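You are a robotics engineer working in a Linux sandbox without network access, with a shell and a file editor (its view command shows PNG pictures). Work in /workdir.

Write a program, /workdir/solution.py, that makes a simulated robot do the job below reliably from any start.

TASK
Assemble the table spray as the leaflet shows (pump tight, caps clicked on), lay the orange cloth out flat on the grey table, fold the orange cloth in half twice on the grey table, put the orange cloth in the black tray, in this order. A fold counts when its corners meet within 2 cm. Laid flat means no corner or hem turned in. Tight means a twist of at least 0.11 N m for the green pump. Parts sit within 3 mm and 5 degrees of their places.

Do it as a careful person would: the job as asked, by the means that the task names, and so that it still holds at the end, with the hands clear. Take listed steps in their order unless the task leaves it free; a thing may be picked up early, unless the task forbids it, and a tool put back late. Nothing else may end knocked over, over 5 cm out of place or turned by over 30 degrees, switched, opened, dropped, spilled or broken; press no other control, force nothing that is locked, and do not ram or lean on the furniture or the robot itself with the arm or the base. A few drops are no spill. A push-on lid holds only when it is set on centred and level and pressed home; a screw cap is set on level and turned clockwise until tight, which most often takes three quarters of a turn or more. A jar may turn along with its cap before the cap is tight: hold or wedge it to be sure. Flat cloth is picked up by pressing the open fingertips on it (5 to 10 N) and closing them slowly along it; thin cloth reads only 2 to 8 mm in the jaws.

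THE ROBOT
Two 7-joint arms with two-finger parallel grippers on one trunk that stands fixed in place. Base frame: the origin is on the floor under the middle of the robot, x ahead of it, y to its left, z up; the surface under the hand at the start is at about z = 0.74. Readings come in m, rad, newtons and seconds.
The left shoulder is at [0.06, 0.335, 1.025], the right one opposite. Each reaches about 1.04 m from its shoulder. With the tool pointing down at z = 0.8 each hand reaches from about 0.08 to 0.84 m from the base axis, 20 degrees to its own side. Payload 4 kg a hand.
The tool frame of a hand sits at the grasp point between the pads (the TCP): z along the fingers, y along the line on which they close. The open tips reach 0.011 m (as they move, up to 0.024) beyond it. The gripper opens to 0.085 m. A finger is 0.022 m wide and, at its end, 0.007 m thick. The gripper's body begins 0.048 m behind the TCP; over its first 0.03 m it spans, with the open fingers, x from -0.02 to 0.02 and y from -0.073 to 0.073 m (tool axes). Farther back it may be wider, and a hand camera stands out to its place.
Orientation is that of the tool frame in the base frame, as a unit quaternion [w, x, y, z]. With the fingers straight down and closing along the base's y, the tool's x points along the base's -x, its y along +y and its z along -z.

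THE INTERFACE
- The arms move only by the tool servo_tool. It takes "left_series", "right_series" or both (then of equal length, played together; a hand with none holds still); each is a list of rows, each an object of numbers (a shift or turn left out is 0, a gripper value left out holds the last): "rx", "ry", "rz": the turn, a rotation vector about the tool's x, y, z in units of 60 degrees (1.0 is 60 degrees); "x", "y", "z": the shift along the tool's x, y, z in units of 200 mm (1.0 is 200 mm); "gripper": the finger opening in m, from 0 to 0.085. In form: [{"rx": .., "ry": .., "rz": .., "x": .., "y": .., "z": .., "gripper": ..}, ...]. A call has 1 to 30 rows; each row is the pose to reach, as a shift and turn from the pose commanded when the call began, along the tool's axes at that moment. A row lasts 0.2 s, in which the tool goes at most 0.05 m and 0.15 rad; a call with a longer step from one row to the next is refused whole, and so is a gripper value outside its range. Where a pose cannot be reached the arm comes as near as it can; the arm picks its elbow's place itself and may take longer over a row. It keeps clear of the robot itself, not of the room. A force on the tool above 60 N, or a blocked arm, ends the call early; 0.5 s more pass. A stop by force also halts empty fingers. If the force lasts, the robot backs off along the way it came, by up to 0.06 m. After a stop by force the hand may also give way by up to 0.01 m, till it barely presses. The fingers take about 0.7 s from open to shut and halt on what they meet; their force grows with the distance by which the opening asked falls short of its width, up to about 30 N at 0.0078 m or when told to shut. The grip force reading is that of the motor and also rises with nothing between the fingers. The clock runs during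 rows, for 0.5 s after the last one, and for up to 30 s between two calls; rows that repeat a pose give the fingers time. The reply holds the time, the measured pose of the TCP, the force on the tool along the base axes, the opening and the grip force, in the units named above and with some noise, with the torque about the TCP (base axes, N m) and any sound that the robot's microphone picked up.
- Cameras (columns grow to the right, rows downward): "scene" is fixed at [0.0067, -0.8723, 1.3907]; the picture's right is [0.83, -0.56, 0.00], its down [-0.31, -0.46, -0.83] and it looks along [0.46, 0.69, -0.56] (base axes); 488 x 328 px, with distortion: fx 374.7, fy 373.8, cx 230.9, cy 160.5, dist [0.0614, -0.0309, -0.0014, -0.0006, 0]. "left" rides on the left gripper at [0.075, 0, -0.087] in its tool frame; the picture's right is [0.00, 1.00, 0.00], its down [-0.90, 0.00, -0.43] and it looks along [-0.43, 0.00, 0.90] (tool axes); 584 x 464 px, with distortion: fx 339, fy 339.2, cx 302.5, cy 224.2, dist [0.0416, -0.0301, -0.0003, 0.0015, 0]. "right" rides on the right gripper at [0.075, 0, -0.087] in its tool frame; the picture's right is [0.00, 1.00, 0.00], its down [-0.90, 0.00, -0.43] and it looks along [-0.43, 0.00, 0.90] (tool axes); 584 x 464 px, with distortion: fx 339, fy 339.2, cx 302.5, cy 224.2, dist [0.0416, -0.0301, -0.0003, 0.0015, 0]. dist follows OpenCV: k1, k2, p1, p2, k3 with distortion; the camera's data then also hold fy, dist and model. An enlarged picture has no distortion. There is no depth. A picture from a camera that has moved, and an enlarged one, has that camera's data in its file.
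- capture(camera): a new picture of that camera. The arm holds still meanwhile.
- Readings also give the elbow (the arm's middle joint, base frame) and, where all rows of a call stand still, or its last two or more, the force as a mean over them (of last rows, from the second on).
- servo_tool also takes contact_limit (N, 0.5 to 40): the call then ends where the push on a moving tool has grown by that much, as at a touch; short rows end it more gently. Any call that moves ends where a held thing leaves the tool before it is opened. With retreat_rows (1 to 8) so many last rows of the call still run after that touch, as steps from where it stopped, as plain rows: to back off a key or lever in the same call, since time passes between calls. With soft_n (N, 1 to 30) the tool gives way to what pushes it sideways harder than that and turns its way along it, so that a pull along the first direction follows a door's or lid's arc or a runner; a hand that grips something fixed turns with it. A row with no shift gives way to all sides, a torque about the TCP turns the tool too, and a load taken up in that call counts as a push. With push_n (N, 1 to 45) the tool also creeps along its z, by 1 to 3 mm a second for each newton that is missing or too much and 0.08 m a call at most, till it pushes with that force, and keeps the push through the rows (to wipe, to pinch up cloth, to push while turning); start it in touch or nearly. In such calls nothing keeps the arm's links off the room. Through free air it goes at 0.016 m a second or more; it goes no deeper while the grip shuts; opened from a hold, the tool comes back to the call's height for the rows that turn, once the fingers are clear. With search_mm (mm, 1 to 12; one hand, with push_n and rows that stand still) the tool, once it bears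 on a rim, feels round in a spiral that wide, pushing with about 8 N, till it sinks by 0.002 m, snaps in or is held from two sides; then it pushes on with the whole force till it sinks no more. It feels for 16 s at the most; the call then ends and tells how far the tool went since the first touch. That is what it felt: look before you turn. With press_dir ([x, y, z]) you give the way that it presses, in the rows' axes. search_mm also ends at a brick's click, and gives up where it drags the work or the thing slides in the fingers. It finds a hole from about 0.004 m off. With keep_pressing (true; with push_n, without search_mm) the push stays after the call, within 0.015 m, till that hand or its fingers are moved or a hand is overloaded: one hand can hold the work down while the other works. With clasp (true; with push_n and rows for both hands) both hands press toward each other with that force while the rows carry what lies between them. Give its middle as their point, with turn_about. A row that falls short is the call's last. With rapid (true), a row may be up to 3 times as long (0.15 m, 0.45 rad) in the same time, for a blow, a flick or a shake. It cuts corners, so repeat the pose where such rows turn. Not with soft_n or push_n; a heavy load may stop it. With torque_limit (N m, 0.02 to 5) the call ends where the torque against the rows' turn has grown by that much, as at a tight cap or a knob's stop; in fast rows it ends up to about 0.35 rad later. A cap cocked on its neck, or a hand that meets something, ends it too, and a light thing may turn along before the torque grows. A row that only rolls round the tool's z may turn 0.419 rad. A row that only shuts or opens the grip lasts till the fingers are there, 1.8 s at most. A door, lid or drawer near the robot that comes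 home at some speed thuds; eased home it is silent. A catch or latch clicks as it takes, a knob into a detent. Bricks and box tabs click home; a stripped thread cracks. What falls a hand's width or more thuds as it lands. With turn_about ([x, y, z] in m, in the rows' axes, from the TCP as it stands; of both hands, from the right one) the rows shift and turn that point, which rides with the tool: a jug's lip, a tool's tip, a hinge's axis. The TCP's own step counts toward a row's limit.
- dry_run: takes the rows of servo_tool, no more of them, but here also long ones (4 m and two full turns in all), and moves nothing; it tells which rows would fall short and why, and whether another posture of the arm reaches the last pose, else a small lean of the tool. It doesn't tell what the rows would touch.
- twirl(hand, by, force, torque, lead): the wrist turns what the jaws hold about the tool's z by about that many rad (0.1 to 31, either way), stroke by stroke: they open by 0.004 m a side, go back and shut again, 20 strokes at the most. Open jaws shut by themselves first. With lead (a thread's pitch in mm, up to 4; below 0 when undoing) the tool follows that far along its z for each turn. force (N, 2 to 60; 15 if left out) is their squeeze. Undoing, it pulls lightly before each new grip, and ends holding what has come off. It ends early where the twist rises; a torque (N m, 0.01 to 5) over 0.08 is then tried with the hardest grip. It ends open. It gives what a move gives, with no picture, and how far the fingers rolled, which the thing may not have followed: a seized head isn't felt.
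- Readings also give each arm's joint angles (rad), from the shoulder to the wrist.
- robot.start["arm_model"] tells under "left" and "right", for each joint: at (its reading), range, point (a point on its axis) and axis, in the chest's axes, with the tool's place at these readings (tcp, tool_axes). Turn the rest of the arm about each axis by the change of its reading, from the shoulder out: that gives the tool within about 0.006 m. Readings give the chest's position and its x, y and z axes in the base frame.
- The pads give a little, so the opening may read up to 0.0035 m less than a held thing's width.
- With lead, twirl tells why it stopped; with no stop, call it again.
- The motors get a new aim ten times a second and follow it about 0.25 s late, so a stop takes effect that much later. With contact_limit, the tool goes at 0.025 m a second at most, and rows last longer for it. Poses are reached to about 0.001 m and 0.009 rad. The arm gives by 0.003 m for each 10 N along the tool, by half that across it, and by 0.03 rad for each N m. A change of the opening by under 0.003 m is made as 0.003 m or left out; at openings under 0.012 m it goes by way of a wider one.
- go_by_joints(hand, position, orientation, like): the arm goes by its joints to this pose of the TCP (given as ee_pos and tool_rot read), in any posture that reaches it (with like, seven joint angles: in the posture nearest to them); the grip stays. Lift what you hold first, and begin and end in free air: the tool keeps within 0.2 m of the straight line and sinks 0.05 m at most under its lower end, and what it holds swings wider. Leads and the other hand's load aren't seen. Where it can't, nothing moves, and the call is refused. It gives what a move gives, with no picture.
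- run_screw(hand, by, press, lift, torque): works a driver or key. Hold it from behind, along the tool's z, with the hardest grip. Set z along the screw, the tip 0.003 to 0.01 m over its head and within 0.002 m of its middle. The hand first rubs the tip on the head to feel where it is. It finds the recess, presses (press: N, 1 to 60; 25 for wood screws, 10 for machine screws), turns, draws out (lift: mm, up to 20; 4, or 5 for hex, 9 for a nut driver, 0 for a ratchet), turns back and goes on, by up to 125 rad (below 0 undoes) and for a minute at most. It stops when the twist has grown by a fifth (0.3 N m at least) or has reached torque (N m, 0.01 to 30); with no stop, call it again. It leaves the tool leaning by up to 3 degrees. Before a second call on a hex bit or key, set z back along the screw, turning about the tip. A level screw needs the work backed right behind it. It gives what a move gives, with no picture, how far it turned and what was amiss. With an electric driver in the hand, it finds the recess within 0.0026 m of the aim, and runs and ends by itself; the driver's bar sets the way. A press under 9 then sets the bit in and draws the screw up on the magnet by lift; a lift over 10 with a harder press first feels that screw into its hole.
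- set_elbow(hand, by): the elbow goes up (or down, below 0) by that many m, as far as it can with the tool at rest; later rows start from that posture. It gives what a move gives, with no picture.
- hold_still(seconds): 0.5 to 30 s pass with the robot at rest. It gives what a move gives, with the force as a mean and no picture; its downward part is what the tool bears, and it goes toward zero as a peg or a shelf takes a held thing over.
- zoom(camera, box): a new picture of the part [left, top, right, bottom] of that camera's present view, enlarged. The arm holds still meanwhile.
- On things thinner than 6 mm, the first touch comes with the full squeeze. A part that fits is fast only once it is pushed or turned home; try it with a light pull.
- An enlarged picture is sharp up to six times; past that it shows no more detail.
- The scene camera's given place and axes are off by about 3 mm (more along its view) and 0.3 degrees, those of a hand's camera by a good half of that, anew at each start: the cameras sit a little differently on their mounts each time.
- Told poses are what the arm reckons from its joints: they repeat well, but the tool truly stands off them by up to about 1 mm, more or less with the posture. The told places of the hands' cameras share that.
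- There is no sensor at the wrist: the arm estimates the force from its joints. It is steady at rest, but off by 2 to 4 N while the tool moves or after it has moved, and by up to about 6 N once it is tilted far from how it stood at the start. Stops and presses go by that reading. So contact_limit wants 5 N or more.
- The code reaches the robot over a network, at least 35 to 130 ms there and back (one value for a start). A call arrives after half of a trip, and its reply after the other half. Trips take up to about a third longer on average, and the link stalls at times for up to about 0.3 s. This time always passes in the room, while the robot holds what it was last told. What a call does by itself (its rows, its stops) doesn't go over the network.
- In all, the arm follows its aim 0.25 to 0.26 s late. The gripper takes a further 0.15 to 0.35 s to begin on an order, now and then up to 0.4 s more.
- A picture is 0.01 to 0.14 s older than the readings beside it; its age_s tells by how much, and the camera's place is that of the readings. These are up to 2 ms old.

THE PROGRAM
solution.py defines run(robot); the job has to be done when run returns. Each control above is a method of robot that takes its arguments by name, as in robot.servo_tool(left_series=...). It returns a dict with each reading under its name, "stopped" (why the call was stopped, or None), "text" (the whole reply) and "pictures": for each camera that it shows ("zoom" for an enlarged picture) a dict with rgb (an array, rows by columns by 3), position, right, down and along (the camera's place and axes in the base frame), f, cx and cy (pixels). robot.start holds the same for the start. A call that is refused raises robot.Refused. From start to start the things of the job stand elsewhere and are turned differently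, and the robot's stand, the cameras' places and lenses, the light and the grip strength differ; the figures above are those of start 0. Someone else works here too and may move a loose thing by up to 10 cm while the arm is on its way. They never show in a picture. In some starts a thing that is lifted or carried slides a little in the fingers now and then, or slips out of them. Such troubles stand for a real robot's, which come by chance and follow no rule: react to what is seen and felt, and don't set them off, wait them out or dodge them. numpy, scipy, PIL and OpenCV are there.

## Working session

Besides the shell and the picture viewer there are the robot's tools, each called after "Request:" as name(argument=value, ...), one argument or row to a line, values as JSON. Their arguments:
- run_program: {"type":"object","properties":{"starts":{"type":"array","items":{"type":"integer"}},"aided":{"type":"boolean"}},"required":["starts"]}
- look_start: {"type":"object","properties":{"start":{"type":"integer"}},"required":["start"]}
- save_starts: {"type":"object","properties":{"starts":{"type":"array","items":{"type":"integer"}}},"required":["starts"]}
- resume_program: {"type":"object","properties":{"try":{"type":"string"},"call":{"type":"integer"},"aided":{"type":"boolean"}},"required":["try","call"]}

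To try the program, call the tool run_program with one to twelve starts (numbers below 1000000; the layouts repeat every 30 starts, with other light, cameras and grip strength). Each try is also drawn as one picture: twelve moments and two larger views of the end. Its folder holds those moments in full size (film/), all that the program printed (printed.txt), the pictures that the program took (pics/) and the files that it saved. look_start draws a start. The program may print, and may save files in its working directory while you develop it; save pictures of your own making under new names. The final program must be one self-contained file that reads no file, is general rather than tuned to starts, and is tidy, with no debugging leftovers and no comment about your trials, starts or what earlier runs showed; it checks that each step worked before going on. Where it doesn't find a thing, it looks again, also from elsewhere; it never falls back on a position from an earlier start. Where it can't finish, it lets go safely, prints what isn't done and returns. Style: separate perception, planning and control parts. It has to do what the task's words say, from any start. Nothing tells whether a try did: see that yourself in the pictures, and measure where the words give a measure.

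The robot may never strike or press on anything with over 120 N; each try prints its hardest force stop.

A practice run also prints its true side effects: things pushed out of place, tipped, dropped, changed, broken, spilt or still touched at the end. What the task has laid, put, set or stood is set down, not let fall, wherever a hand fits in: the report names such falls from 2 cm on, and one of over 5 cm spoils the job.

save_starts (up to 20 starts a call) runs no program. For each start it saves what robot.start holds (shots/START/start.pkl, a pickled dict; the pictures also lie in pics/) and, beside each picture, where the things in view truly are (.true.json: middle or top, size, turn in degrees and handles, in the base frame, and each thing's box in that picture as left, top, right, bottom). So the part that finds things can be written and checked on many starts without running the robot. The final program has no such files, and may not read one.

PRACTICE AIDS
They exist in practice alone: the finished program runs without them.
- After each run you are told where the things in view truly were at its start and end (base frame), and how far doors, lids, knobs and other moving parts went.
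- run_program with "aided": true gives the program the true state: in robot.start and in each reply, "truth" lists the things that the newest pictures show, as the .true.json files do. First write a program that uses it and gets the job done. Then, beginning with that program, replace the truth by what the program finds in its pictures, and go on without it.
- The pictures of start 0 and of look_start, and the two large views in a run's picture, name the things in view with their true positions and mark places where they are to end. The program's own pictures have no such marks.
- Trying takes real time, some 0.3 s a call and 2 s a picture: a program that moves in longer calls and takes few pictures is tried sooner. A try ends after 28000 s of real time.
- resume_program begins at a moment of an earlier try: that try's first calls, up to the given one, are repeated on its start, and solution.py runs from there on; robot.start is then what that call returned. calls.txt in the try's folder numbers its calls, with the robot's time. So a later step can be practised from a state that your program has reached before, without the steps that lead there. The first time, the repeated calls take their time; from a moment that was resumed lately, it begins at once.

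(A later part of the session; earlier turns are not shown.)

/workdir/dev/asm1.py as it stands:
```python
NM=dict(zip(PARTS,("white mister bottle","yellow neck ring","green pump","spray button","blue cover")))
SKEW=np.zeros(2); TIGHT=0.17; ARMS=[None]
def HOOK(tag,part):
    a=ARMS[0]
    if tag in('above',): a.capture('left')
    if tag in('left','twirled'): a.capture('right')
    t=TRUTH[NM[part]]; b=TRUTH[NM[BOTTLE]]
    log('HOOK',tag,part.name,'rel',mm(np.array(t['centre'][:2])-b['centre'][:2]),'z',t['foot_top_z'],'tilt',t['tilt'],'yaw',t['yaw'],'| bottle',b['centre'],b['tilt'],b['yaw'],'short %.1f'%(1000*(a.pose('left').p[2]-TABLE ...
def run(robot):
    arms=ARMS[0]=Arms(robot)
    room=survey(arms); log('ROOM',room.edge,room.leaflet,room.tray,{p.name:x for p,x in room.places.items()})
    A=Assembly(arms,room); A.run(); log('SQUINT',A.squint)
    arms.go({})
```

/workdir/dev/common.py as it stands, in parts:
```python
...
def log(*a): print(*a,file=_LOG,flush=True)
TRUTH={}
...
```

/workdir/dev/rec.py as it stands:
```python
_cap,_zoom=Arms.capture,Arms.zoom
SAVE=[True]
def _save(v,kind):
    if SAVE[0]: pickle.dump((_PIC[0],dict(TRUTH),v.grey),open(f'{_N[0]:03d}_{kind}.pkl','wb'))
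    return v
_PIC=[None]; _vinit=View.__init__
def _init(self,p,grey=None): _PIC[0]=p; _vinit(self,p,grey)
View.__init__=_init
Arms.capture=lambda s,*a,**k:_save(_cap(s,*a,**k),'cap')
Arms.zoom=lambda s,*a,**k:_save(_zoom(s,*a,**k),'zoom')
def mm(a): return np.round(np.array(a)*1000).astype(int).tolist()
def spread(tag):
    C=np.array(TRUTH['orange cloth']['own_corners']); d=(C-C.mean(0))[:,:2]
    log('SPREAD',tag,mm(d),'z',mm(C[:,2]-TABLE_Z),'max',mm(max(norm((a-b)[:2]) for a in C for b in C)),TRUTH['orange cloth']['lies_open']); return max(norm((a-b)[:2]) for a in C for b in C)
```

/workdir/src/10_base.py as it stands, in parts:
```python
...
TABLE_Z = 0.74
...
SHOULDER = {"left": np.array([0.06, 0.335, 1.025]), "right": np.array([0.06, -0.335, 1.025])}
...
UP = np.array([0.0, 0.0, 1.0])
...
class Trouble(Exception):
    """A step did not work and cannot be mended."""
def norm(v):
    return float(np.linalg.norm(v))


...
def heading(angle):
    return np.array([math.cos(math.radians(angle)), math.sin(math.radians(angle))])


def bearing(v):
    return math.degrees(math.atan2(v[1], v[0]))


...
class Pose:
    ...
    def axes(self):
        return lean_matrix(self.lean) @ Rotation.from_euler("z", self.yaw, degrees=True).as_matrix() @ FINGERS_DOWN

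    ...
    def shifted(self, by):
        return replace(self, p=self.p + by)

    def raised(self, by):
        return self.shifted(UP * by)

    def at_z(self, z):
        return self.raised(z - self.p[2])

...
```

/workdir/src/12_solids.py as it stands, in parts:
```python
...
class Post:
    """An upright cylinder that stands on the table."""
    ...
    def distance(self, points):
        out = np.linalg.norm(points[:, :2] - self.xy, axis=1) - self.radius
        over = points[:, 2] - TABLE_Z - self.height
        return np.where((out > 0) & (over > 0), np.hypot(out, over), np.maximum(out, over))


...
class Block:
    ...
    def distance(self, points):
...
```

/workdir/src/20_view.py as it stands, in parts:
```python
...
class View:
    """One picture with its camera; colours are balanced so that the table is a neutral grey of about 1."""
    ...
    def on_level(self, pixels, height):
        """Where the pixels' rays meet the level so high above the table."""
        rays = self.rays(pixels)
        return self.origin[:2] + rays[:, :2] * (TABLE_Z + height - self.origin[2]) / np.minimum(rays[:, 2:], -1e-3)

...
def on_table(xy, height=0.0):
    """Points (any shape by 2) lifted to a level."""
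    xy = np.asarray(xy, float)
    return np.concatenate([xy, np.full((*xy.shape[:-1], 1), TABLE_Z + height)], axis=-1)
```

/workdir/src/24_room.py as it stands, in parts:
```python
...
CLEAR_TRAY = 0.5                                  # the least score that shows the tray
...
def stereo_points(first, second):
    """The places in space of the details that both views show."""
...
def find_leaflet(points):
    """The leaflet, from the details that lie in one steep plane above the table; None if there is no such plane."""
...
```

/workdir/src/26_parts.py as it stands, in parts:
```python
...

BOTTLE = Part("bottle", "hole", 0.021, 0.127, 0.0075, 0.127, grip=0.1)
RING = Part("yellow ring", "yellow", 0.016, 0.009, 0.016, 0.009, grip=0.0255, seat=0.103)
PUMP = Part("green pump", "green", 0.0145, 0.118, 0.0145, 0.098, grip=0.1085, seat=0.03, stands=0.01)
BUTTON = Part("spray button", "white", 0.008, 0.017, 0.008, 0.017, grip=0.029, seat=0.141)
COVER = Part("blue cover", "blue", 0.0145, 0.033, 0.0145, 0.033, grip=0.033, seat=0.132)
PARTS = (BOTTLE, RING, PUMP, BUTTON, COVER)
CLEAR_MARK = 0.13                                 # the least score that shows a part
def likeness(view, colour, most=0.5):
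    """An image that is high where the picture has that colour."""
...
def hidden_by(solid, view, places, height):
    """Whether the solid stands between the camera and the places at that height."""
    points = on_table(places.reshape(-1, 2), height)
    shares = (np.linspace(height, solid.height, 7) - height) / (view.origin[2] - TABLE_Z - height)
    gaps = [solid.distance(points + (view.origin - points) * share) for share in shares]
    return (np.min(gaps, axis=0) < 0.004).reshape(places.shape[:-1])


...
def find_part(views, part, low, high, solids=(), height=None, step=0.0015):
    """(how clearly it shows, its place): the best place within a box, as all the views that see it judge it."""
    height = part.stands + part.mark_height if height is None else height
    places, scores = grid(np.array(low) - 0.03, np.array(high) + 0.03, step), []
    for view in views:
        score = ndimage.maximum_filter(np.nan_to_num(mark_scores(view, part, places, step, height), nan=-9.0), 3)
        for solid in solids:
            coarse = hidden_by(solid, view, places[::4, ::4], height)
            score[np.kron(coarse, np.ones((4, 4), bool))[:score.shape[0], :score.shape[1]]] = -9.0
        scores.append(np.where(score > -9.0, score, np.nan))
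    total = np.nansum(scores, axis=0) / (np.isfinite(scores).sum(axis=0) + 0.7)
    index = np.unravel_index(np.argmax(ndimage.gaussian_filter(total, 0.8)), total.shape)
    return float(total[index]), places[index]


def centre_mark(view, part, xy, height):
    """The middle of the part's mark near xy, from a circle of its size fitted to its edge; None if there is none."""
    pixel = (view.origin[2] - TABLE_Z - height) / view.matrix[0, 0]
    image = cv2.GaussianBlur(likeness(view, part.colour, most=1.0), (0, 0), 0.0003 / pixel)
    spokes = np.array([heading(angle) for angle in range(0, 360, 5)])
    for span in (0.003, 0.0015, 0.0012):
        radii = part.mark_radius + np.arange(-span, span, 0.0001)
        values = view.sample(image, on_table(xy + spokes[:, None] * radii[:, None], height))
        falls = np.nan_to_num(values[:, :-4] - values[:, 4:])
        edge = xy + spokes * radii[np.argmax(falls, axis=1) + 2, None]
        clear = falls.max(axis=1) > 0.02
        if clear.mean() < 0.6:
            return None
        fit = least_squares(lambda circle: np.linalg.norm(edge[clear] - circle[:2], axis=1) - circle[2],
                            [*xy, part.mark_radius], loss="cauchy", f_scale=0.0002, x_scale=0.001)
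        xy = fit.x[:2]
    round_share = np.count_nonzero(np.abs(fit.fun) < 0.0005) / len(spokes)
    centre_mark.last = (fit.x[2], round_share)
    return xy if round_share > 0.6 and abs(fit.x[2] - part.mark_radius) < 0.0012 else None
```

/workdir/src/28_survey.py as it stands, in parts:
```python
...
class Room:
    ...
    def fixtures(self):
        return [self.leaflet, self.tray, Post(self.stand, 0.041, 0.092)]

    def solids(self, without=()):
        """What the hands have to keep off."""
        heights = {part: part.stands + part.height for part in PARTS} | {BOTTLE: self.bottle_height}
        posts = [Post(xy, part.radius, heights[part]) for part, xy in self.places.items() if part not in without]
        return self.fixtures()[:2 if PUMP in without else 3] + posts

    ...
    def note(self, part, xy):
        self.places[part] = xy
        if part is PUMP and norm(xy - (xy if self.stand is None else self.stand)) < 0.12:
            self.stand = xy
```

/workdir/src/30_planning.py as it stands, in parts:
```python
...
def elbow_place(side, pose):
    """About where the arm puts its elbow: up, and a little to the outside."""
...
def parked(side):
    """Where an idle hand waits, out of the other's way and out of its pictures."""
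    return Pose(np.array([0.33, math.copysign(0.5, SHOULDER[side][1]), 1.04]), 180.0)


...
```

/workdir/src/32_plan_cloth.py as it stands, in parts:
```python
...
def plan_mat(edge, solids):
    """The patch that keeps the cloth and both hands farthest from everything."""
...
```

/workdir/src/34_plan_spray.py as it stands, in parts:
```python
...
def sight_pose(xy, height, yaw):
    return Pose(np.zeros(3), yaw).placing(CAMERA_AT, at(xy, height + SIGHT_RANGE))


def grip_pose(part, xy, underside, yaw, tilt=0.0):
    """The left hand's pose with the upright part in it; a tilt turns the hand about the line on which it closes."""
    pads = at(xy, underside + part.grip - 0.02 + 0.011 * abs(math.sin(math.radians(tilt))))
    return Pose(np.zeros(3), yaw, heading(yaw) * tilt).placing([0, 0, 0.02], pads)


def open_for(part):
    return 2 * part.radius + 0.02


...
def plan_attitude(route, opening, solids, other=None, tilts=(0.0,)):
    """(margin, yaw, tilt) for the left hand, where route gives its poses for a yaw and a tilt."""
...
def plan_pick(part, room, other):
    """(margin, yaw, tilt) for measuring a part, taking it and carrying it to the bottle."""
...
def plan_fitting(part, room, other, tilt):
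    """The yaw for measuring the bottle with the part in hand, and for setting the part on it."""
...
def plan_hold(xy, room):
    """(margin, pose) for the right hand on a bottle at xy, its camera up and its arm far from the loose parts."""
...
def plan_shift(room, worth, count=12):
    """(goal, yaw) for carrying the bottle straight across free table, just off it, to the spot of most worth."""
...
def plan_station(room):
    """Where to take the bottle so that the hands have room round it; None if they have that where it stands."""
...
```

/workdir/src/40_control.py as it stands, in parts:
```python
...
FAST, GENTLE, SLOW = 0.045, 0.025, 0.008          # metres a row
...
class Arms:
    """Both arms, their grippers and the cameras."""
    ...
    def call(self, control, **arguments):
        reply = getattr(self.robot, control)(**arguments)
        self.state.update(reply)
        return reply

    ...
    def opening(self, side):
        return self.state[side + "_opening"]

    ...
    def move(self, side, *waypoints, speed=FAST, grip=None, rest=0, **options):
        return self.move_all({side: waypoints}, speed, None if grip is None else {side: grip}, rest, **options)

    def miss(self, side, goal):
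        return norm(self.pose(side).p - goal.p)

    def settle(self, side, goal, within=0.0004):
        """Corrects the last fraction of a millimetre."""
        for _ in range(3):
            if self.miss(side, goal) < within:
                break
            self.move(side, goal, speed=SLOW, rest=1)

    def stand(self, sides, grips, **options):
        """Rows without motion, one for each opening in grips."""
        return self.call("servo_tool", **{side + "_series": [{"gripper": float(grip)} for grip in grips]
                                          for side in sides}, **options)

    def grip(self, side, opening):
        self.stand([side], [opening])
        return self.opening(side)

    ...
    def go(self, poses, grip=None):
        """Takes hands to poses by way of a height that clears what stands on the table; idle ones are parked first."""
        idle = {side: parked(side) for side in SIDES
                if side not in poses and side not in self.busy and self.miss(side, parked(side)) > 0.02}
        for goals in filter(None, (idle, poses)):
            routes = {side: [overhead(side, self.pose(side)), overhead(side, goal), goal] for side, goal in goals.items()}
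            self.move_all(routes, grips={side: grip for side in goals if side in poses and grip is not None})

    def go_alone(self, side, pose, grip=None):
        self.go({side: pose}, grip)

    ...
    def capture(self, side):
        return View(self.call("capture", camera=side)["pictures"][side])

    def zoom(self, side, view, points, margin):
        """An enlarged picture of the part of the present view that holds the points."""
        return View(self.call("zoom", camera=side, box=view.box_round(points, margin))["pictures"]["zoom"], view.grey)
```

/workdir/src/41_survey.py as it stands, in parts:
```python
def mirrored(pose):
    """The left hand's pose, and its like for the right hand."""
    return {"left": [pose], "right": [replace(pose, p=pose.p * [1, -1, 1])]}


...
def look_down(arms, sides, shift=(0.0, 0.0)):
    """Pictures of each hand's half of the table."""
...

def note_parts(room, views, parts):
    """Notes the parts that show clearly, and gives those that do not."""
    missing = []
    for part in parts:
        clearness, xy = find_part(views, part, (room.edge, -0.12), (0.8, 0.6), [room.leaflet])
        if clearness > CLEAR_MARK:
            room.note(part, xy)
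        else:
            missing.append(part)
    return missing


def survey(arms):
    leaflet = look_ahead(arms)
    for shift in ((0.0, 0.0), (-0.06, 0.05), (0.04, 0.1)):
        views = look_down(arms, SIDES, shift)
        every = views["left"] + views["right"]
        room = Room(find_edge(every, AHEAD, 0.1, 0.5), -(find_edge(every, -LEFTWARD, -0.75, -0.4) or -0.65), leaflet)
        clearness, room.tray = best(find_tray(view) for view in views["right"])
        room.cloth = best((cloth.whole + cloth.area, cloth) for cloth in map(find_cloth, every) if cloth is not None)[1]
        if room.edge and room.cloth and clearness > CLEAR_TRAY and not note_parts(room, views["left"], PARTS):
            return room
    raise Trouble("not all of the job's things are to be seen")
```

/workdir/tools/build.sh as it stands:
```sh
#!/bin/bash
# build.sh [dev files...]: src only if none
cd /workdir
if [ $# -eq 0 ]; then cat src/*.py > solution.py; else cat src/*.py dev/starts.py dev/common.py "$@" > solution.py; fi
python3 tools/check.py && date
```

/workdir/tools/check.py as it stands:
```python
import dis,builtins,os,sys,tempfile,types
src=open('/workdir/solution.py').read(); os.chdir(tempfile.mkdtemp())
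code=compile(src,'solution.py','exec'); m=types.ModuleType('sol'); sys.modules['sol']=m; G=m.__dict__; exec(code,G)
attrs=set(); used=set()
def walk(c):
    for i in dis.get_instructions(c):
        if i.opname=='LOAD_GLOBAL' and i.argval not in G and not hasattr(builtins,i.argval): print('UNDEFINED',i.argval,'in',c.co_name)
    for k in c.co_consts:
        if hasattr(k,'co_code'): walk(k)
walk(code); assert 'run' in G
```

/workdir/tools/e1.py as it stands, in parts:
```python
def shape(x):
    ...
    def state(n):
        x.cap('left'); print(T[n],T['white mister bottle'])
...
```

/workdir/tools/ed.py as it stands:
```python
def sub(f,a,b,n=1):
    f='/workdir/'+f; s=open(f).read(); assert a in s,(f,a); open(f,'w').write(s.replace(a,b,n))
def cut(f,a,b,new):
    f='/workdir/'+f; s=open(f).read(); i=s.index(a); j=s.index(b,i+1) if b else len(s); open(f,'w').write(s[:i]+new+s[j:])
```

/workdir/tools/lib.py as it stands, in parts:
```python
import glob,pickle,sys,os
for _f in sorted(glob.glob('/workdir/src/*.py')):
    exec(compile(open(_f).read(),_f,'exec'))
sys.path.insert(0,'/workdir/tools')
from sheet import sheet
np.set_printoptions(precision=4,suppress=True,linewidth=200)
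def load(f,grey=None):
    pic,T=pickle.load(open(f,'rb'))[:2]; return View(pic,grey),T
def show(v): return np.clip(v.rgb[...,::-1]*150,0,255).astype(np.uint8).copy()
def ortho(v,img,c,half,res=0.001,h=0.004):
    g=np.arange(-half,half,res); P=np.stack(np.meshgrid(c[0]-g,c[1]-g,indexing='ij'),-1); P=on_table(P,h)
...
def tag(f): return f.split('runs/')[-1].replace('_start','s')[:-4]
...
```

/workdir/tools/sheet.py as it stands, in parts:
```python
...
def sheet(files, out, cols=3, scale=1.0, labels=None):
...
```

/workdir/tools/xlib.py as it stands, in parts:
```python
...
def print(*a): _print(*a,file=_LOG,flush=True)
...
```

```bash
cd /workdir && cat > src/43_assembly.py <<'E'
class Assembly:
    """Puts the ring, the pump, the button and the cover on the bottle."""

    def __init__(self, arms, room):
        self.arms, self.room = arms, room
        self.hold = None                          # the right hand's pose while it has the bottle
        self.squint = np.zeros(2)                 # the left camera's error, in axes that turn with the hand
        self.top = BOTTLE                         # the part whose mark shows on the bottle
        self.tilt = 0.0                           # of the left hand against the part in it

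    # ---- looking

    def sight(self, part, xy, height, yaw):
        """The exact place of the part's mark, if it is near xy."""
        for _ in range(3):
            self.arms.go_alone("left", sight_pose(xy, height, yaw))
            view = self.arms.capture("left")
            clearness, seen = find_part([view], part, xy - 0.02, xy + 0.02, height=height)
            if clearness < FAINT_MARK:
                return None
            if norm(seen - view.origin[:2]) < 0.0055:
                seen = centre_mark(self.arms.zoom("left", view, on_table([seen], height), 50), part, seen, height)
                return None if seen is None else seen - self.squint @ [heading(yaw), heading(yaw + 90)]
            xy = seen
        return None

    def still_there(self, side, part, xy, height):
        """A last glance before the hand goes down."""
        clearness, seen = find_part([self.arms.capture(side)], part, xy - 0.01, xy + 0.01, height=height)
        log("GLANCE", side, part.name, clearness, mm(seen - xy))
        return clearness > 0.5 * FAINT_MARK and norm(seen - xy) < 0.012

    @property
    def top_height(self):
        return self.top.seat + self.top.mark_height

    def find_bottle(self, yaw=None):
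        """Measures where the bottle stands, and looks round if it has gone."""
        room = self.room
        for _ in range(3):
            way = yaw if yaw is not None else plan_attitude(
                lambda yaw, _: [sight_pose(room.places[BOTTLE], self.top_height, yaw)], 0.04, room.solids(), self.hold)[1]
            xy = self.sight(self.top, room.places[BOTTLE], self.top_height, way)
            if xy is not None:
                room.note(BOTTLE, xy)
                return xy
            self.look_round()
        raise Trouble("the bottle is not to be seen standing")

    def calibrate(self):
        """Measures the bottle from two opposite sides; half the difference is the camera's error."""
        room = self.room
        for _ in range(3):
            yaw = plan_attitude(lambda yaw, _: [sight_pose(room.places[BOTTLE], BOTTLE.height, yaw + turn)
                                                for turn in (0.0, 180.0)], 0.085, room.solids())[1]
            first, second = self.find_bottle(yaw), self.find_bottle(yaw + 180.0)
            if norm(first - second) < 0.011:
                self.squint = np.array([heading(yaw), heading(yaw + 90)]) @ (first - second) / 2
                return room.note(BOTTLE, (first + second) / 2)
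        raise Trouble("the camera's pictures do not agree")

    def look_round(self):
        """Finds the loose things anew."""
        self.let_bottle_go()
        room, views = self.room, look_down(self.arms, ["left"])["left"]
        note_parts(room, views, [part for part in room.places if part is not BOTTLE])
        xy = room.places[BOTTLE]
        clearness, xy = find_part(views, self.top, xy - 0.12, xy + 0.12, [room.leaflet], self.top_height)
        if clearness > CLEAR_MARK:
            room.note(BOTTLE, xy)

    # ---- the bottle

    def shift_bottle(self, spot, yaw):
        """Carries the bottle to the spot, so near the table that it would stay upright if it slipped."""
        arms, room = self.arms, self.room
        grasp = grip_pose(BOTTLE, room.places[BOTTLE], room.bottle_height - BOTTLE.height, yaw)
        goal = grasp.shifted(np.r_[spot - room.places[BOTTLE], 0.0])
        if self.close_on(self.top, room.places[BOTTLE], self.top_height, grasp, 0.062):
            arms.move("left", grasp.raised(0.004), speed=0.004)
            arms.move("left", goal.raised(0.004), speed=0.012, contact_limit=8)
            arms.move("left", arms.pose("left").at_z(goal.p[2] - 0.002), speed=0.002, contact_limit=5)
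            room.note(BOTTLE, arms.pose("left").p[:2])
        arms.grip("left", 0.062)
        arms.move("left", arms.pose("left").raised(0.07), speed=GENTLE)
        self.find_bottle()

    def hold_bottle(self):
        arms, room = self.arms, self.room
        for _ in range(4):
            margin, pose = plan_hold(room.places[BOTTLE], room)
            log("HOLD", margin, bearing(pose.lean), norm(pose.lean))
            arms.go_alone("right", pose.raised(room.bottle_height + 0.012), 0.085)
            if self.still_there("right", self.top, room.places[BOTTLE], self.top_height):
                if not arms.move("right", pose, speed=0.015, contact_limit=12)["stopped"]:
                    arms.stand(["right"], [0.056, 0.05, 0.046, 0.042, 0.0, 0.0])
                log("JOINTS", np.degrees(arms.state["right_joint angles"]).round(), bearing(pose.wrist - SHOULDER["right"]), arms.state["right_elbow"], elbow_place("right", pose))
                self.hold = pose
                arms.busy.add("right")
                if self.gripping("right", BOTTLE):
                    return
                self.let_bottle_go()
            self.find_bottle()
        raise Trouble("the bottle cannot be held")

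    def let_bottle_go(self):
        if self.hold is not None:
            self.arms.go({"left": parked("left")})
            self.arms.grip("right", 0.085)
            self.arms.move("right", self.hold.raised(self.room.bottle_height + 0.012), speed=GENTLE)
            self.hold = None
            self.arms.busy.clear()

    # ---- the parts

    def gripping(self, side, part):
        return -0.0045 < self.arms.opening(side) - 2 * part.radius < 0.0015

    def close_on(self, part, xy, height, grasp, opening):
        """Goes down round the part whose mark is at xy and that height, and shuts the fingers."""
        arms = self.arms
        arms.go_alone("left", grasp.raised(0.06), opening)
        if not self.still_there("left", part, xy, height):
            return False
        for _ in range(2):
            if arms.miss("left", grasp) > 0.002:
                arms.move("left", grasp, speed=SLOW, contact_limit=7)
        if arms.miss("left", grasp) > 0.002:
            return False
        arms.settle("left", grasp)
        return arms.grip("left", 0.0) > 0.008

    def take(self, part):
        arms, room = self.arms, self.room
        for _ in range(5):
            margin, yaw, tilt = plan_pick(part, room, self.hold)
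            if margin < min(0.006, plan_pick(part, room, None)[0]):
                self.let_bottle_go()
                margin, yaw, tilt = plan_pick(part, room, None)
            log("PICK", part.name, margin, yaw, tilt)
            xy = self.sight(part, room.places[part], part.stands + part.mark_height, yaw)
            if xy is None:
                self.look_round()
                continue
            room.note(part, xy)
            grasp = grip_pose(part, xy, part.stands, yaw, tilt)
            if self.close_on(part, xy, part.stands + part.mark_height, grasp, open_for(part)) and self.gripping("left", part):
                arms.move("left", grasp.raised(0.095 if part is PUMP else 0.01), speed=0.012)
                if self.gripping("left", part):
                    del room.places[part]
                    self.tilt = tilt
                    return
            arms.grip("left", open_for(part))
        raise Trouble(f"the {part.name} cannot be taken")

    def bring(self, part):
        """Lowers the part onto the bottle till it bears; gives the pose that it has when it is seated."""
        arms, room = self.arms, self.room
        while True:
            if self.hold is None:
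                self.find_bottle()
                self.hold_bottle()
            yaw = plan_fitting(part, room, self.hold, self.tilt)
            xy = self.find_bottle(yaw)
            if self.hold is not None:
                break
        above = grip_pose(part, xy + SKEW, room.bottle_height + 0.008, yaw, self.tilt)
        seated = grip_pose(part, xy + SKEW, part.seat, yaw, self.tilt)
        arms.move("left", above.at_z(max(arms.pose("left").p[2], above.p[2])), above, speed=GENTLE)
        arms.settle("left", above, 0.0003)
        HOOK("above", part)
        arms.move("left", seated, speed=0.004, contact_limit=6)
        HOOK("bears", part)
        return seated

    def short_of(self, seated):
        return self.arms.pose("left").p[2] - seated.p[2]

    def feel_in(self, push):
        down = [float(value) for value in self.arms.pose("left").axes.T @ -UP]
        return self.arms.stand(["left"], [0.0] * 3, push_n=push, search_mm=3, press_dir=down)

    def leave(self, part):
        self.arms.grip("left", 2 * part.radius + 0.012)
        self.arms.move("left", self.arms.pose("left").raised(0.06), speed=GENTLE)
        self.room.bottle_height = max(self.room.bottle_height, part.seat + part.height)
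        HOOK("left", part)

    def slip_on(self, part):
        seated = self.bring(part)
        if self.short_of(seated) > 0.003:
            self.feel_in(5)
            HOOK("felt", part)
        self.leave(part)

    def screw_on(self, part):
        seated = self.bring(part)
        if self.short_of(seated) > 0.0095:
            self.feel_in(6)
            HOOK("felt", part)
        for _ in range(3):
            reply = self.arms.call("twirl", hand="left", by=20.0, force=15.0, torque=TIGHT, lead=3.0)
            log("TWIRL", reply["text"][-500:])
            HOOK("twirled", part)
            if reply["stopped"] or "twist" in reply["text"]:
                break
        self.leave(part)
        self.top = part

    def click_on(self, part):
        seated = self.bring(part)
        self.feel_in(20)
        HOOK("felt", part)
        self.leave(part)

    def run(self):
        self.calibrate()
        station = plan_station(self.room)
        if station is not None:
            self.shift_bottle(*station)
        for part, fit in ((RING, self.slip_on), (PUMP, self.screw_on), (BUTTON, self.click_on), (COVER, self.click_on)):
            self.take(part)
            fit(part)
        self.top = COVER
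        self.let_bottle_go()
        self.find_bottle()

    def set_aside(self, mat):
        """Takes the finished spray out of the cloth's way."""
        def worth(spot):
            return min(spot[1] - mat.y, 0.33) - 0.05 * norm(spot - self.room.places[BOTTLE])

        for _ in range(2):
            plan = next(plan_shift(self.room, worth), None) if worth(self.room.places[BOTTLE]) < 0.27 else None
            if plan is not None and worth(plan[0]) > worth(self.room.places[BOTTLE]) + 0.02:
                self.shift_bottle(*plan)

E
sed -i 's/^CLEAR_MARK = 0.13 .*/CLEAR_MARK, FAINT_MARK = 0.13, 0.08               # the least scores that show a part: anywhere, and where it is expected/' src/26_parts.py
cat >> dev/asm1.py <<'E'
    mat=plan_mat(room.edge,room.fixtures()); log('MAT',mat,room.left_end); A.set_aside(mat); arms.go({}); log('BOTTLE',room.places[BOTTLE])
E
tools/build.sh dev/rec.py dev/asm1.py
```

```text
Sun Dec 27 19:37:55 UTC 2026
```

Request:
run_program(
  starts=[37],
  aided=true,
)

```text
start 37: the program crashed; ended at 163 s after 80 calls; force stops 0; side effects: mister ring is still touched; picture: runs/019_start37/film.png
truly, at the start (base frame, m): white mister bottle middle [0.444, 0.197, 0.803], turned 16.0 degrees; yellow neck ring middle [0.485, 0.47, 0.744], turned 68.0 degrees; green pump middle [0.585, 0.415, 0.809], turned -91.0 degrees; spray button middle [0.543, 0.313, 0.748], turned 119.0 degrees; blue cover middle [0.345, 0.45, 0.756], turned -150.0 degrees; orange cloth middle [0.458, 0.057, 0.755], its own corners [[0.57, 0.086, 0.75], [0.507, -0.013, 0.741], [0.461, 0.007, 0.784], [0.329, 0.145, 0.752]], 38% lying open; grey table top [0.58, 0.09, 0.74], turned -90.0 degrees; cloth tray top [0.413,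 -0.227, 0.744], turned -103.0 degrees; pump stand middle [0.585, 0.415, 0.786], turned -91.0 degrees; black tray middle [0.413, -0.227, 0.755], turned -103.0 degrees
truly, at the end (base frame, m): white mister bottle middle [0.444, 0.197, 0.803], turned 16.0 degrees; yellow neck ring middle [0.582, 0.317, 1.009], turned 53.0 degrees; green pump middle [0.585, 0.415, 0.809], turned -91.0 degrees; spray button middle [0.543, 0.313, 0.748], turned 119.0 degrees; blue cover middle [0.345, 0.45, 0.756], turned -150.0 degrees; orange cloth middle [0.458, 0.057, 0.755], its own corners [[0.57, 0.086, 0.75], [0.507, -0.013, 0.741], [0.461, 0.007, 0.784], [0.329, 0.145, 0.752]], 38% lying open; grey table top [0.58, 0.09, 0.74], turned -90.0 degrees; cloth tray top [0.413, -0.227, 0.744], turned -103.0 degrees; pump stand middle [0.585, 0.415, 0.786], turned -90.0 degrees; leaflet middle [0.738, 0.136, 0.873], turned -76.0 degrees; black tray middle [0.413, -0.227, 0.755], turned -103.0 degrees
Traceback (most recent call last):
  File "solution.py", line 1597, in run
    A=Assembly(arms,room); A.run(); log('SQUINT',A.squint)
                           ~~~~~^^
  File "solution.py", line 1525, in run
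    fit(part)
    ~~~^^^^^^
  File "solution.py", line 1492, in slip_on
    seated = self.bring(part)
  File "solution.py", line 1464, in bring
    self.hold_bottle()
    ~~~~~~~~~~~~~~~~^^
  File "solution.py", line 1406, in hold_bottle
    raise Trouble("the bottle cannot be held")
<run_path>.Trouble: the bottle cannot be held
```

```bash
cd /workdir; tail -n +8 runs/019_start37/log.txt | cut -c1-420 | grep -v "servo  [LR] .*[0-9] *$" | grep -v "contact_limit.*[0-9] *$" | head -70
```

```text
PICK yellow ring 0.022038045457314165 195.0 0.0
GLANCE left yellow ring 0.21081209182739258 [1, 2]
HOLD -0.028409704249027525 0.0 80.0
GLANCE right bottle 0.16299693023457248 [-3, -1]
  [40] 74.1 servo {'contact_limit': 12} R [0.6369, 0.3145, 0.8388] y180 l[79.  0.] F[-0.1, 0.1, 1.3] o0.0851 g0 r 8 (right hand): TOUCH 
JOINTS [  70.   88.   14.   30.   78.   61. -115.] 67.25978785619172 [0.209, 0.0631, 1.0391] [0.2166 0.0528 0.9789]
HOLD -0.030259625322479146 0.0 80.0
GLANCE right bottle 0.14853717649684234 [-6, -1]
  [51] 101.3 servo {'contact_limit': 12} R [0.6382, 0.317, 0.8392] y180 l[81. -0.] F[1.3, -1.6, 0.9] o0.0851 g0 r 9 (right hand): TOUCH 
JOINTS [  73.   90.   27.   28.   64.   58. -113.] 67.15145566447194 [0.191, 0.07, 1.023] [0.2176 0.0518 0.9735]
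HOLD -0.032498937024555384 0.0 80.0
GLANCE right bottle 0.15700599726508646 [-4, -2]
  [62] 126.3 servo {'contact_limit': 12} R [0.6403, 0.3181, 0.839] y180 l[80.  0.] F[1.0, -0.7, 2.9] o0.0851 g1 r 9 (right hand): TOUCH 
JOINTS [  73.   90.   30.   27.   60.   57. -111.] 67.02045605560309 [0.1912, 0.07, 1.021] [0.2189 0.0502 0.966 ]
HOLD -0.03547045305463826 0.0 80.0
GLANCE right bottle 0.155733420568354 [-4, -1]
  [73] 152.2 servo {'contact_limit': 12} R [0.644, 0.319, 0.8389] y180 l[80. -0.] F[0.1, -1.3, 1.6] o0.0851 g1 r 9 (right hand): TOUCH 
JOINTS [  72.   91.   32.   25.   58.   57. -110.] 66.80038585127559 [0.1929, 0.0689, 1.014] [0.2207 0.0479 0.957 ]
```

```bash
cd /workdir && grep ROOM runs/019_start37/log.txt; python3 - <<'E'
exec(open('/workdir/tools/lib.py').read())
F=sorted(glob.glob('runs/019_start37/*.pkl'))
F=[F[k] for k in (4,6,8,10,11,12,13,14)]
sheet([show(load(f)[0]) for f in F],'v/a.png',4,0.65,[tag(f) for f in F])
E
```

```text
ROOM 0.23000000000000012 Block(xy=array([0.728 , 0.1378]), angle=15.342639139506494, half=(0.0965, np.float64(0.2126796367929865)), height=0.265, slope=np.float64(0.5760953580794712)) Block(xy=array([ 0.4169, -0.2258]), angle=77.0, half=(0.11, 0.11), height=0.03, slope=0.0) {'bottle': array([0.6455, 0.3195]), 'yellow ring': array([0.485 , 0.4755]), 'green pump': array([0.587, 0.423]), 'spray button': array([0.5435, 0.3165]), 'blue cover': array([0.3455, 0.4545])}
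```

View /workdir/v/a.png

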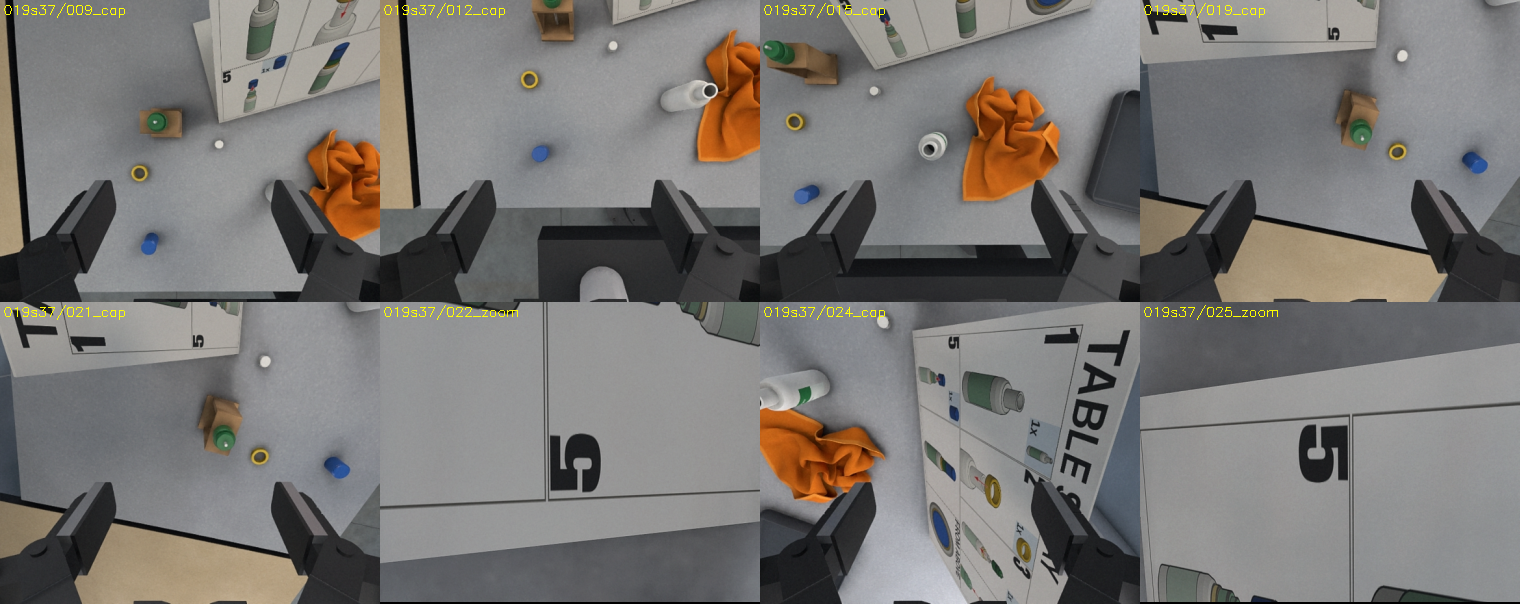

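```bash
cd /workdir && python3 - <<'E'
exec(open('/workdir/tools/ed.py').read())
sub('src/26_parts.py','''    index = np.unravel_index(np.argmax(ndimage''','''    for solid in solids:
        total[solid.distance(on_table(places.reshape(-1, 2))).reshape(total.shape) < part.radius - 0.012] = 0.0
    find_part.last = total, places
    index = np.unravel_index(np.argmax(ndimage''')
sub('src/26_parts.py','''    image = cv2.GaussianBlur(likeness(view, part.colour, most=1.0), (0, 0), 0.0003 / pixel)
''','''    image = likeness(view, part.colour, most=1.0)
    image = cv2.GaussianBlur(-np.exp(-image) if part is BOTTLE else image, (0, 0), 0.0003 / pixel)
''')
sub('src/26_parts.py','''        clear = falls.max(axis=1) > 0.02
''','''        clear = falls.max(axis=1) > max(0.015, 0.2 * np.percentile(falls.max(axis=1), 75))
''')
sub('src/26_parts.py','''np.abs(fit.fun) < 0.0005)''','''np.abs(fit.fun) < 0.0004)''')
sub('src/26_parts.py','''round_share > 0.6''','''round_share > 0.7''')
sub('src/43_assembly.py','''            arms.go_alone("right", pose.raised(room''','''            if margin < -0.004:
                break
            arms.go_alone("right", pose.raised(room''')
E
cat > tools/t7.py <<'E'
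exec(open('/workdir/tools/lib.py').read())
from layouts import things
NM=dict(zip(PARTS,("white mister bottle","yellow neck ring","green pump","spray button","blue cover")))
for d in sys.argv[1:]:
    F=sorted(glob.glob(d+'/*cap.pkl'))[:10]; L=[load(f) for f in F]; V=[v for v,_ in L]; T=L[-1][1]
    lf=find_leaflet(np.vstack([stereo_points(V[0],V[2]),stereo_points(V[1],V[3])])); s=d[5:]
    for p in PARTS:
        sc,xy=find_part(V[4::2],p,(0.25,-0.12),(0.8,0.6),[lf]); tot,pl=find_part.last
        t=np.array(T[NM[p]]['centre'][:2]); far=np.linalg.norm(pl-t,axis=2)>0.025
        s+=f" | {p.name[-4:]} {sc:.2f} {tot[far].max():.2f} {norm(xy-t)*1000:.0f}"
    print(s)
E
python3 tools/t7.py runs/017_start38 runs/019_start37; cat > tools/t8.py <<'E'
exec(open('/workdir/tools/lib.py').read())
NM=dict(zip(PARTS,("white mister bottle","yellow neck ring","green pump","spray button","blue cover")))
for d in sys.argv[1:]:
    s=d[5:]
    for f in sorted(glob.glob(d+'/*zoom.pkl')):
        pic,T,g=pickle.load(open(f,'rb')); v=View(pic,g)
        p=min(PARTS,key=lambda p:norm(np.array(T[NM[p]]['centre'][:2])-v.origin[:2])+abs(v.origin[2]-0.25-T[NM[p]]['foot_top_z'][0]-p.mark_height))
        h=v.origin[2]-0.25-TABLE_Z; xy=v.on_level([np.array(v.rgb.shape[1::-1])/2],h)[0]
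        if h>0.12 and norm(np.array(T[NM[p]]['centre'][:2])-v.origin[:2])>0.03: p=BOTTLE
        centre_mark.last=(0,0); c=centre_mark(v,p,xy,h); s+=f" | {p.name[-4:]} {'X' if c is None else ''}{centre_mark.last[0]*1000:.1f} {centre_mark.last[1]:.2f}"
    print(s)
E
python3 tools/t8.py runs/017_start38 runs/018_start38 runs/019_start37; tools/build.sh dev/rec.py dev/asm1.py
```

```text
017_start38 | ttle 0.33 0.18 1 | ring 0.27 0.09 1 | pump 0.25 0.09 5 | tton 0.37 0.15 0 | over 0.25 0.18 1
019_start37 | ttle 0.27 0.17 7 | ring 0.30 0.08 4 | pump 0.32 0.08 8 | tton 0.38 0.14 4 | over 0.29 0.11 5
017_start38 | ttle 8.0 0.97 | ttle 8.0 1.00 | ring 16.4 1.00 | pump 14.8 1.00 | tton 8.1 1.00 | over 14.7 1.00
018_start38 | ttle 8.0 0.97 | ttle 8.0 1.00 | ring 16.3 1.00 | ttle 7.8 1.00 | pump 14.8 1.00 | ttle X0.0 0.00
019_start37 | ttle X6.6 0.65 | ttle X6.6 0.64 | ring 16.2 1.00 | ttle X6.6 0.65 | ttle X6.6 0.68 | ttle 6.7 0.71 | ttle X6.7 0.68 | ttle X6.7 0.68
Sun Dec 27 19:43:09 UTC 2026
```

```bash
cd /workdir && python3 - <<'E'
exec(open('/workdir/tools/ed.py').read())
sub('src/26_parts.py','0.127, 0.0075, 0.127','0.127, 0.008, 0.127')
sub('src/26_parts.py','round_share > 0.7 and abs(fit.x[2] - part.mark_radius) < 0.0012','round_share > 0.78 and abs(fit.x[2] - part.mark_radius) < 0.0009')
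cut('src/41_survey.py','def note_parts','def survey','''def note_part(room, views, part, mark=None, height=None, ruled_out=()):
    """Notes where the part, or the mark on top of it, shows most clearly; tells whether that is clear enough."""
    solids = [room.leaflet] + [Post(xy, 0.02, 0.0) for xy in ruled_out]
    clearness, xy = find_part(views, mark or part, (room.edge, -0.12), (0.8, 0.62), solids, height)
    if clearness > CLEAR_MARK:
        room.note(part, xy)
    return clearness > CLEAR_MARK


''')
sub('src/41_survey.py','''        if room.edge and room.cloth and clearness > CLEAR_TRAY and not note_parts(room, views["left"], PARTS):
''','''        if room.edge and room.cloth and clearness > CLEAR_TRAY and all(note_part(room, views["left"], part) for part in PARTS):
''')
cut('src/43_assembly.py','    def look_round','    # ---- the bottle','''    def look_round(self, missed, attempt):
        """Finds the loose things anew, each time from other places; every other time, not where one was missed."""
        self.let_bottle_go()
        room, views = self.room, look_down(self.arms, ["left"], VIEW_SHIFTS[attempt % len(VIEW_SHIFTS)])["left"]
        for part, xy in list(room.places.items()):
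            mark = (self.top, self.top_height) if part is BOTTLE else (part, None)
            note_part(room, views, part, *mark, ruled_out=[xy] if part is missed and attempt % 2 else [])

''')
sub('src/43_assembly.py','''        for _ in range(3):
            way = yaw''','''        for attempt in range(4):
            way = yaw''')
sub('src/43_assembly.py','''            self.look_round()
        raise''','''            self.look_round(BOTTLE, attempt)
        raise''')
sub('src/43_assembly.py','''        for _ in range(5):
            margin, yaw, tilt''','''        for attempt in range(6):
            margin, yaw, tilt''')
sub('src/43_assembly.py','self.look_round()','self.look_round(part, attempt)')
sub('src/41_survey.py','for shift in ((0.0, 0.0), (-0.06, 0.05), (0.04, 0.1)):','for shift in VIEW_SHIFTS:')
sub('src/41_survey.py','def mirrored(','VIEW_SHIFTS = ((0.0, 0.0), (-0.06, 0.05), (0.04, 0.1))\n\n\ndef mirrored(')
sub('src/26_parts.py','''    shares = (np.linspace(height, solid.height, 7)''','''    shares = (np.linspace(height, max(solid.height, height), 7)''')
sub('src/26_parts.py','''solid.distance(on_table(places.reshape(-1, 2))).reshape(total.shape) < part.radius - 0.012''','''solid.distance(on_table(places.reshape(-1, 2), -0.02)).reshape(total.shape) < 0.0''')
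E
python3 tools/t7.py runs/019_start37; tools/build.sh dev/rec.py dev/asm1.py
```

```text
019_start37 | ttle 0.26 0.16 7 | ring 0.30 0.08 4 | pump 0.32 0.07 8 | tton 0.38 0.14 4 | over 0.29 0.11 5
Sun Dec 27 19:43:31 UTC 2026
```

Request:
run_program(
  starts=[37],
  aided=true,
)

```text
start 37: the program ran to its end; ended at 330 s after 159 calls; force stops 0; side effects: none; picture: runs/020_start37/film.png
truly, at the start (base frame, m): white mister bottle middle [0.444, 0.197, 0.803], turned 16.0 degrees; yellow neck ring middle [0.485, 0.47, 0.744], turned 68.0 degrees; green pump middle [0.585, 0.415, 0.809], turned -91.0 degrees; spray button middle [0.543, 0.313, 0.748], turned 119.0 degrees; blue cover middle [0.345, 0.45, 0.756], turned -150.0 degrees; orange cloth middle [0.458, 0.057, 0.755], its own corners [[0.57, 0.086, 0.75], [0.507, -0.013, 0.741], [0.461, 0.007, 0.784], [0.329, 0.145, 0.752]], 38% lying open; grey table top [0.58, 0.09, 0.74], turned -90.0 degrees; cloth tray top [0.413, -0.227, 0.744], turned -103.0 degrees; pump stand middle [0.585, 0.415, 0.786], turned -91.0 degrees; black tray middle [0.413, -0.227, 0.755], turned -103.0 degrees
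truly, at the end (base frame, m): white mister bottle middle [0.451, 0.423, 0.803], turned 16.0 degrees; green pump middle [0.451, 0.423, 0.829], turned -132.0 degrees; blue cover middle [0.451, 0.423, 0.889], turned 152.0 degrees; orange cloth middle [0.458, 0.057, 0.755], its own corners [[0.57, 0.086, 0.75], [0.507, -0.013, 0.741], [0.461, 0.007, 0.784], [0.329, 0.145, 0.752]], 38% lying open; grey table top [0.58, 0.09, 0.74], turned -90.0 degrees; cloth tray top [0.413, -0.227, 0.744], turned -103.0 degrees; pump stand middle [0.585, 0.415, 0.786], turned -91.0 degrees; black tray middle [0.413, -0.227, 0.755], turned -103.0 degrees
```

```bash
cd /workdir; tail -n +8 runs/020_start37/log.txt | cut -c1-520 | grep -v "servo  [LR] .*[0-9] *$" | grep -v "contact_limit.*[0-9] *$" | head -70
```

```text
GLANCE left bottle 0.2866719575489269 [2, -1]
  [30] 55.2 servo {'contact_limit': 5} L [0.4503, 0.2751, 0.8407] y165 l[ 0. -0.] F[-0.3, 1.1, -0.5] o0.0403 g28 r 4 (left hand): TOUCH 
PICK yellow ring 0.022038045457314165 195.0 0.0
GLANCE left yellow ring 0.20901601104175344 [1, 2]
HOLD 0.015696342661020494 15.999999999999996 74.0
GLANCE right bottle 0.19516397924984202 [2, -1]
JOINTS [  62.   76.  -31.   84.  125.   86. -145.] 80.06448917077365 [0.255, 0.0279, 1.1301] [0.0885 0.0621 1.1613]
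HOOK above yellow ring rel [0, 2] z [0.875, 0.884] tilt 0 yaw 25.0 | bottle [0.45, 0.276, 0.803] 0 16.0 short 32.1
  [63] 105.6 servo {'contact_limit': 6} L [0.4509, 0.2775, 0.8913] y165 l[-0. -0.] F[-0.6, 0.3, 1.2] o0.0314 g28 r 5 (left hand): TOUCH 
HOOK bears yellow ring rel [0, 1] z [0.866, 0.875] tilt 0 yaw 25.0 | bottle [0.45, 0.276, 0.803] 0 16.0 short 22.8
  [64] 110.5 servo {'push_n': 5, 'search_mm': 3, 'press_dir': [0.0014590987013220961, -0.004229184575985718, 0.9999899924643255]} L [0.4501, 0.2772, 0.8685] y165 l[0. 0.] F[-0.6, 1.2, 0.0] o0.0314 g28 r 3 (left hand): it sank and bears again, or is held from two sides; the commanded pose is now the measured one {'the left tool went since the first touch': [-0.001, -0.0007, -0.0227]}
HOOK felt yellow ring rel [0, 1] z [0.843, 0.852] tilt 0 yaw 25.0 | bottle [0.45, 0.276, 0.803] 0 16.0 short 0.0
HOOK left yellow ring rel [0, 1] z [0.843, 0.852] tilt 0 yaw 25.0 | bottle [0.45, 0.276, 0.804] 0 16.0 short 60.6
PICK green pump 0.03 195.0 0.0
GLANCE left green pump 0.27137547731399536 [-3, 1]
HOOK above green pump rel [-1, 1] z [0.875, 0.993] tilt 1 yaw -135.0 | bottle [0.45, 0.276, 0.804] 0 16.0 short 105.0
  [84] 138.1 servo {'contact_limit': 6} L [0.4499, 0.2776, 0.8852] y150 l[-0.  0.] F[-1.2, -0.6, 1.8] o0.0285 g29 r 27 (left hand): TOUCH 
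HOOK bears green pump rel [0, 0] z [0.776, 0.895] tilt 0 yaw -135.0 | bottle [0.449, 0.277, 0.804] 0 16.0 short 6.7
  [85] 198.0 twirl {'hand': 'left', 'by': 20.0, 'force': 15.0, 'torque': 0.17, 'lead': 3.0} L [0.4492, 0.2773, 0.8805] y34 l[0. 0.] F[-0.2, 0.2, -0.3] o0.0425 g0 the twist at the wrist rose to the torque asked for {'fingers rolled': 12.252, 'strokes': 6}
TWIRL _tool_rot: [-0.084, 0.791, 0.11, 0.596]
right_wrist_force: [1.6, -0.9, 0.6]
right_mean force: [1.69, -1.03, 0.7]
right_torque: [0.05, 0.14, 0.37]
right_opening: 0.04
right_finger_force: 28.4
right_joint angles: [1.091, 1.326, -0.543, 1.461, 2.18, 1.503, -2.524]
right_elbow: [0.2541, 0.028, 1.1302]
chest position: [-0.0001, -0.0001, 1.0247]
chest axes: [[1.0, 0.0, 0.0], [0.0, 1.0, 0.0], [0.0, 0.0, 1.0]]
fingers rolled: 12.252
strokes: 6
stopped: the twist at the wrist rose to the torque asked for
HOOK twirled green pump rel [0, 0] z [0.77, 0.888] tilt 0 yaw -132.0 | bottle [0.449, 0.277, 0.804] 0 16.0 short 2.0
HOOK left green pump rel [0, 0] z [0.77, 0.888] tilt 0 yaw -132.0 | bottle [0.449, 0.277, 0.804] 0 16.0 short 62.2
PICK spray button 0.004799819243367536 240.0 0.0
GLANCE left spray button 0.26670769733541155 [-1, 2]
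HOOK above spray button rel [-1, 1] z [0.895, 0.913] tilt 1 yaw 44.0 | bottle [0.449, 0.277, 0.804] 0 16.0 short 15.0
HOOK bears spray button rel [0, 1] z [0.882, 0.899] tilt 0 yaw 44.0 | bottle [0.449, 0.277, 0.803] 0 16.0 short 1.2
  [110] 238.3 servo {'push_n': 20, 'search_mm': 3, 'press_dir': [-0.0022389924533959714, -0.0017272227497626077, 0.9999960017991902]} L [0.4526, 0.2771, 0.9103] y165 l[-1. -0.] F[-0.8, 0.3, 0.3] o0.0155 g29 r 3 (left hand): it sank and bears again, or is held from two sides; the commanded pose is now the measured one {'the left tool went since the first touch': [0.0027, -0.0007, -0.0009], 'heard': 'snap'}
HOOK felt spray button rel [1, 0] z [0.881, 0.898] tilt 1 yaw 44.0 | bottle [0.45, 0.277, 0.804] 1 16.0 short 0.3
HOOK left spray button rel [1, 0] z [0.881, 0.898] tilt 0 yaw 44.0 | bottle [0.45, 0.277, 0.804] 0 16.0 short 60.2
PICK blue cover 0.03 210.0 0.0
GLANCE left blue cover 0.2728597556843477 [1, 2]
HOOK above blue cover rel [0, 1] z [0.907, 0.94] tilt 0 yaw 153.0 | bottle [0.45, 0.277, 0.804] 0 16.0 short 34.2
  [131] 264.1 servo {'contact_limit': 6} L [0.4521, 0.2777, 0.9115] y165 l[-0.  0.] F[-0.1, -0.1, -1.5] o0.0285 g29 r 9 (left hand): TOUCH 
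HOOK bears blue cover rel [1, 0] z [0.879, 0.912] tilt 0 yaw 153.0 | bottle [0.45, 0.277, 0.804] 0 16.0 short 6.5
  [132] 281.7 servo {'push_n': 20, 'search_mm': 3, 'press_dir': [0.001982979591918407, -0.00026413048045734677, 0.9999979990115118]} L [0.4525, 0.2763, 0.9051] y164 l[-0.  0.] F[-0.6, 1.9, 7.0] o0.0285 g29  {'the left tool went since the first touch': [0.001, -0.0018, 0.0001]}
HOOK felt blue cover rel [1, -1] z [0.872, 0.906] tilt 0 yaw 153.0 | bottle [0.451, 0.277, 0.804] 1 16.0 short 0.1
  [133] 283.4 servo  L [0.4521, 0.2768, 0.9053] y164 l[-0.  0.] F[0.0, 1.2, -1.6] o0.0407 g0  {'heard': 'snap'}
HOOK left blue cover rel [1, 0] z [0.873, 0.906] tilt 0 yaw 152.0 | bottle [0.45, 0.277, 0.804] 0 16.0 short 57.2
SQUINT [-0.0004 -0.0018]
MAT Mat(end=np.float64(0.54), y=np.float64(0.09000000000000036)) 0.706
GLANCE left blue cover 0.27887598556630755 [2, 2]
  [153] 324.0 servo {'contact_limit': 5} L [0.4504, 0.4245, 0.8781] y165 l[ 0. -0.] F[-1.2, -0.7, 1.2] o0.0289 g28 r 3 (left hand): TOUCH 
BOTTLE [0.4515 0.4249]
```

```bash
cd /workdir && cat > dev/tq.py <<'E'
def run(robot):
    arms=Arms(robot); arms.grip('left',0.0); arms.stand(['left'],[0]*3)
    q=arms.pose('left'); log(q.yaw, arms.state['left_torque'],arms.state['right_torque'])
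    for k in [-1]*4+[1]*24:
        r=arms.call('servo_tool',left_series=[{'rz':k*3/60}]*3)
        log('T',k,'yaw %.1f'%arms.pose('left').yaw,r['left_torque'],r['right_torque'],TRUTH['green pump']['yaw'],TRUTH['white mister bottle']['yaw'],r.get('heard'))
        if r.get('heard') or abs(r['left_torque'][2])>0.7: break
E
tools/build.sh dev/tq.py
```

```text
UNDEFINED mm in still_there
UNDEFINED SKEW in bring
UNDEFINED SKEW in bring
UNDEFINED HOOK in bring
UNDEFINED HOOK in bring
UNDEFINED HOOK in leave
UNDEFINED HOOK in slip_on
UNDEFINED HOOK in screw_on
UNDEFINED TIGHT in screw_on
UNDEFINED HOOK in screw_on
UNDEFINED HOOK in click_on
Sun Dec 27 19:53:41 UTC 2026
```

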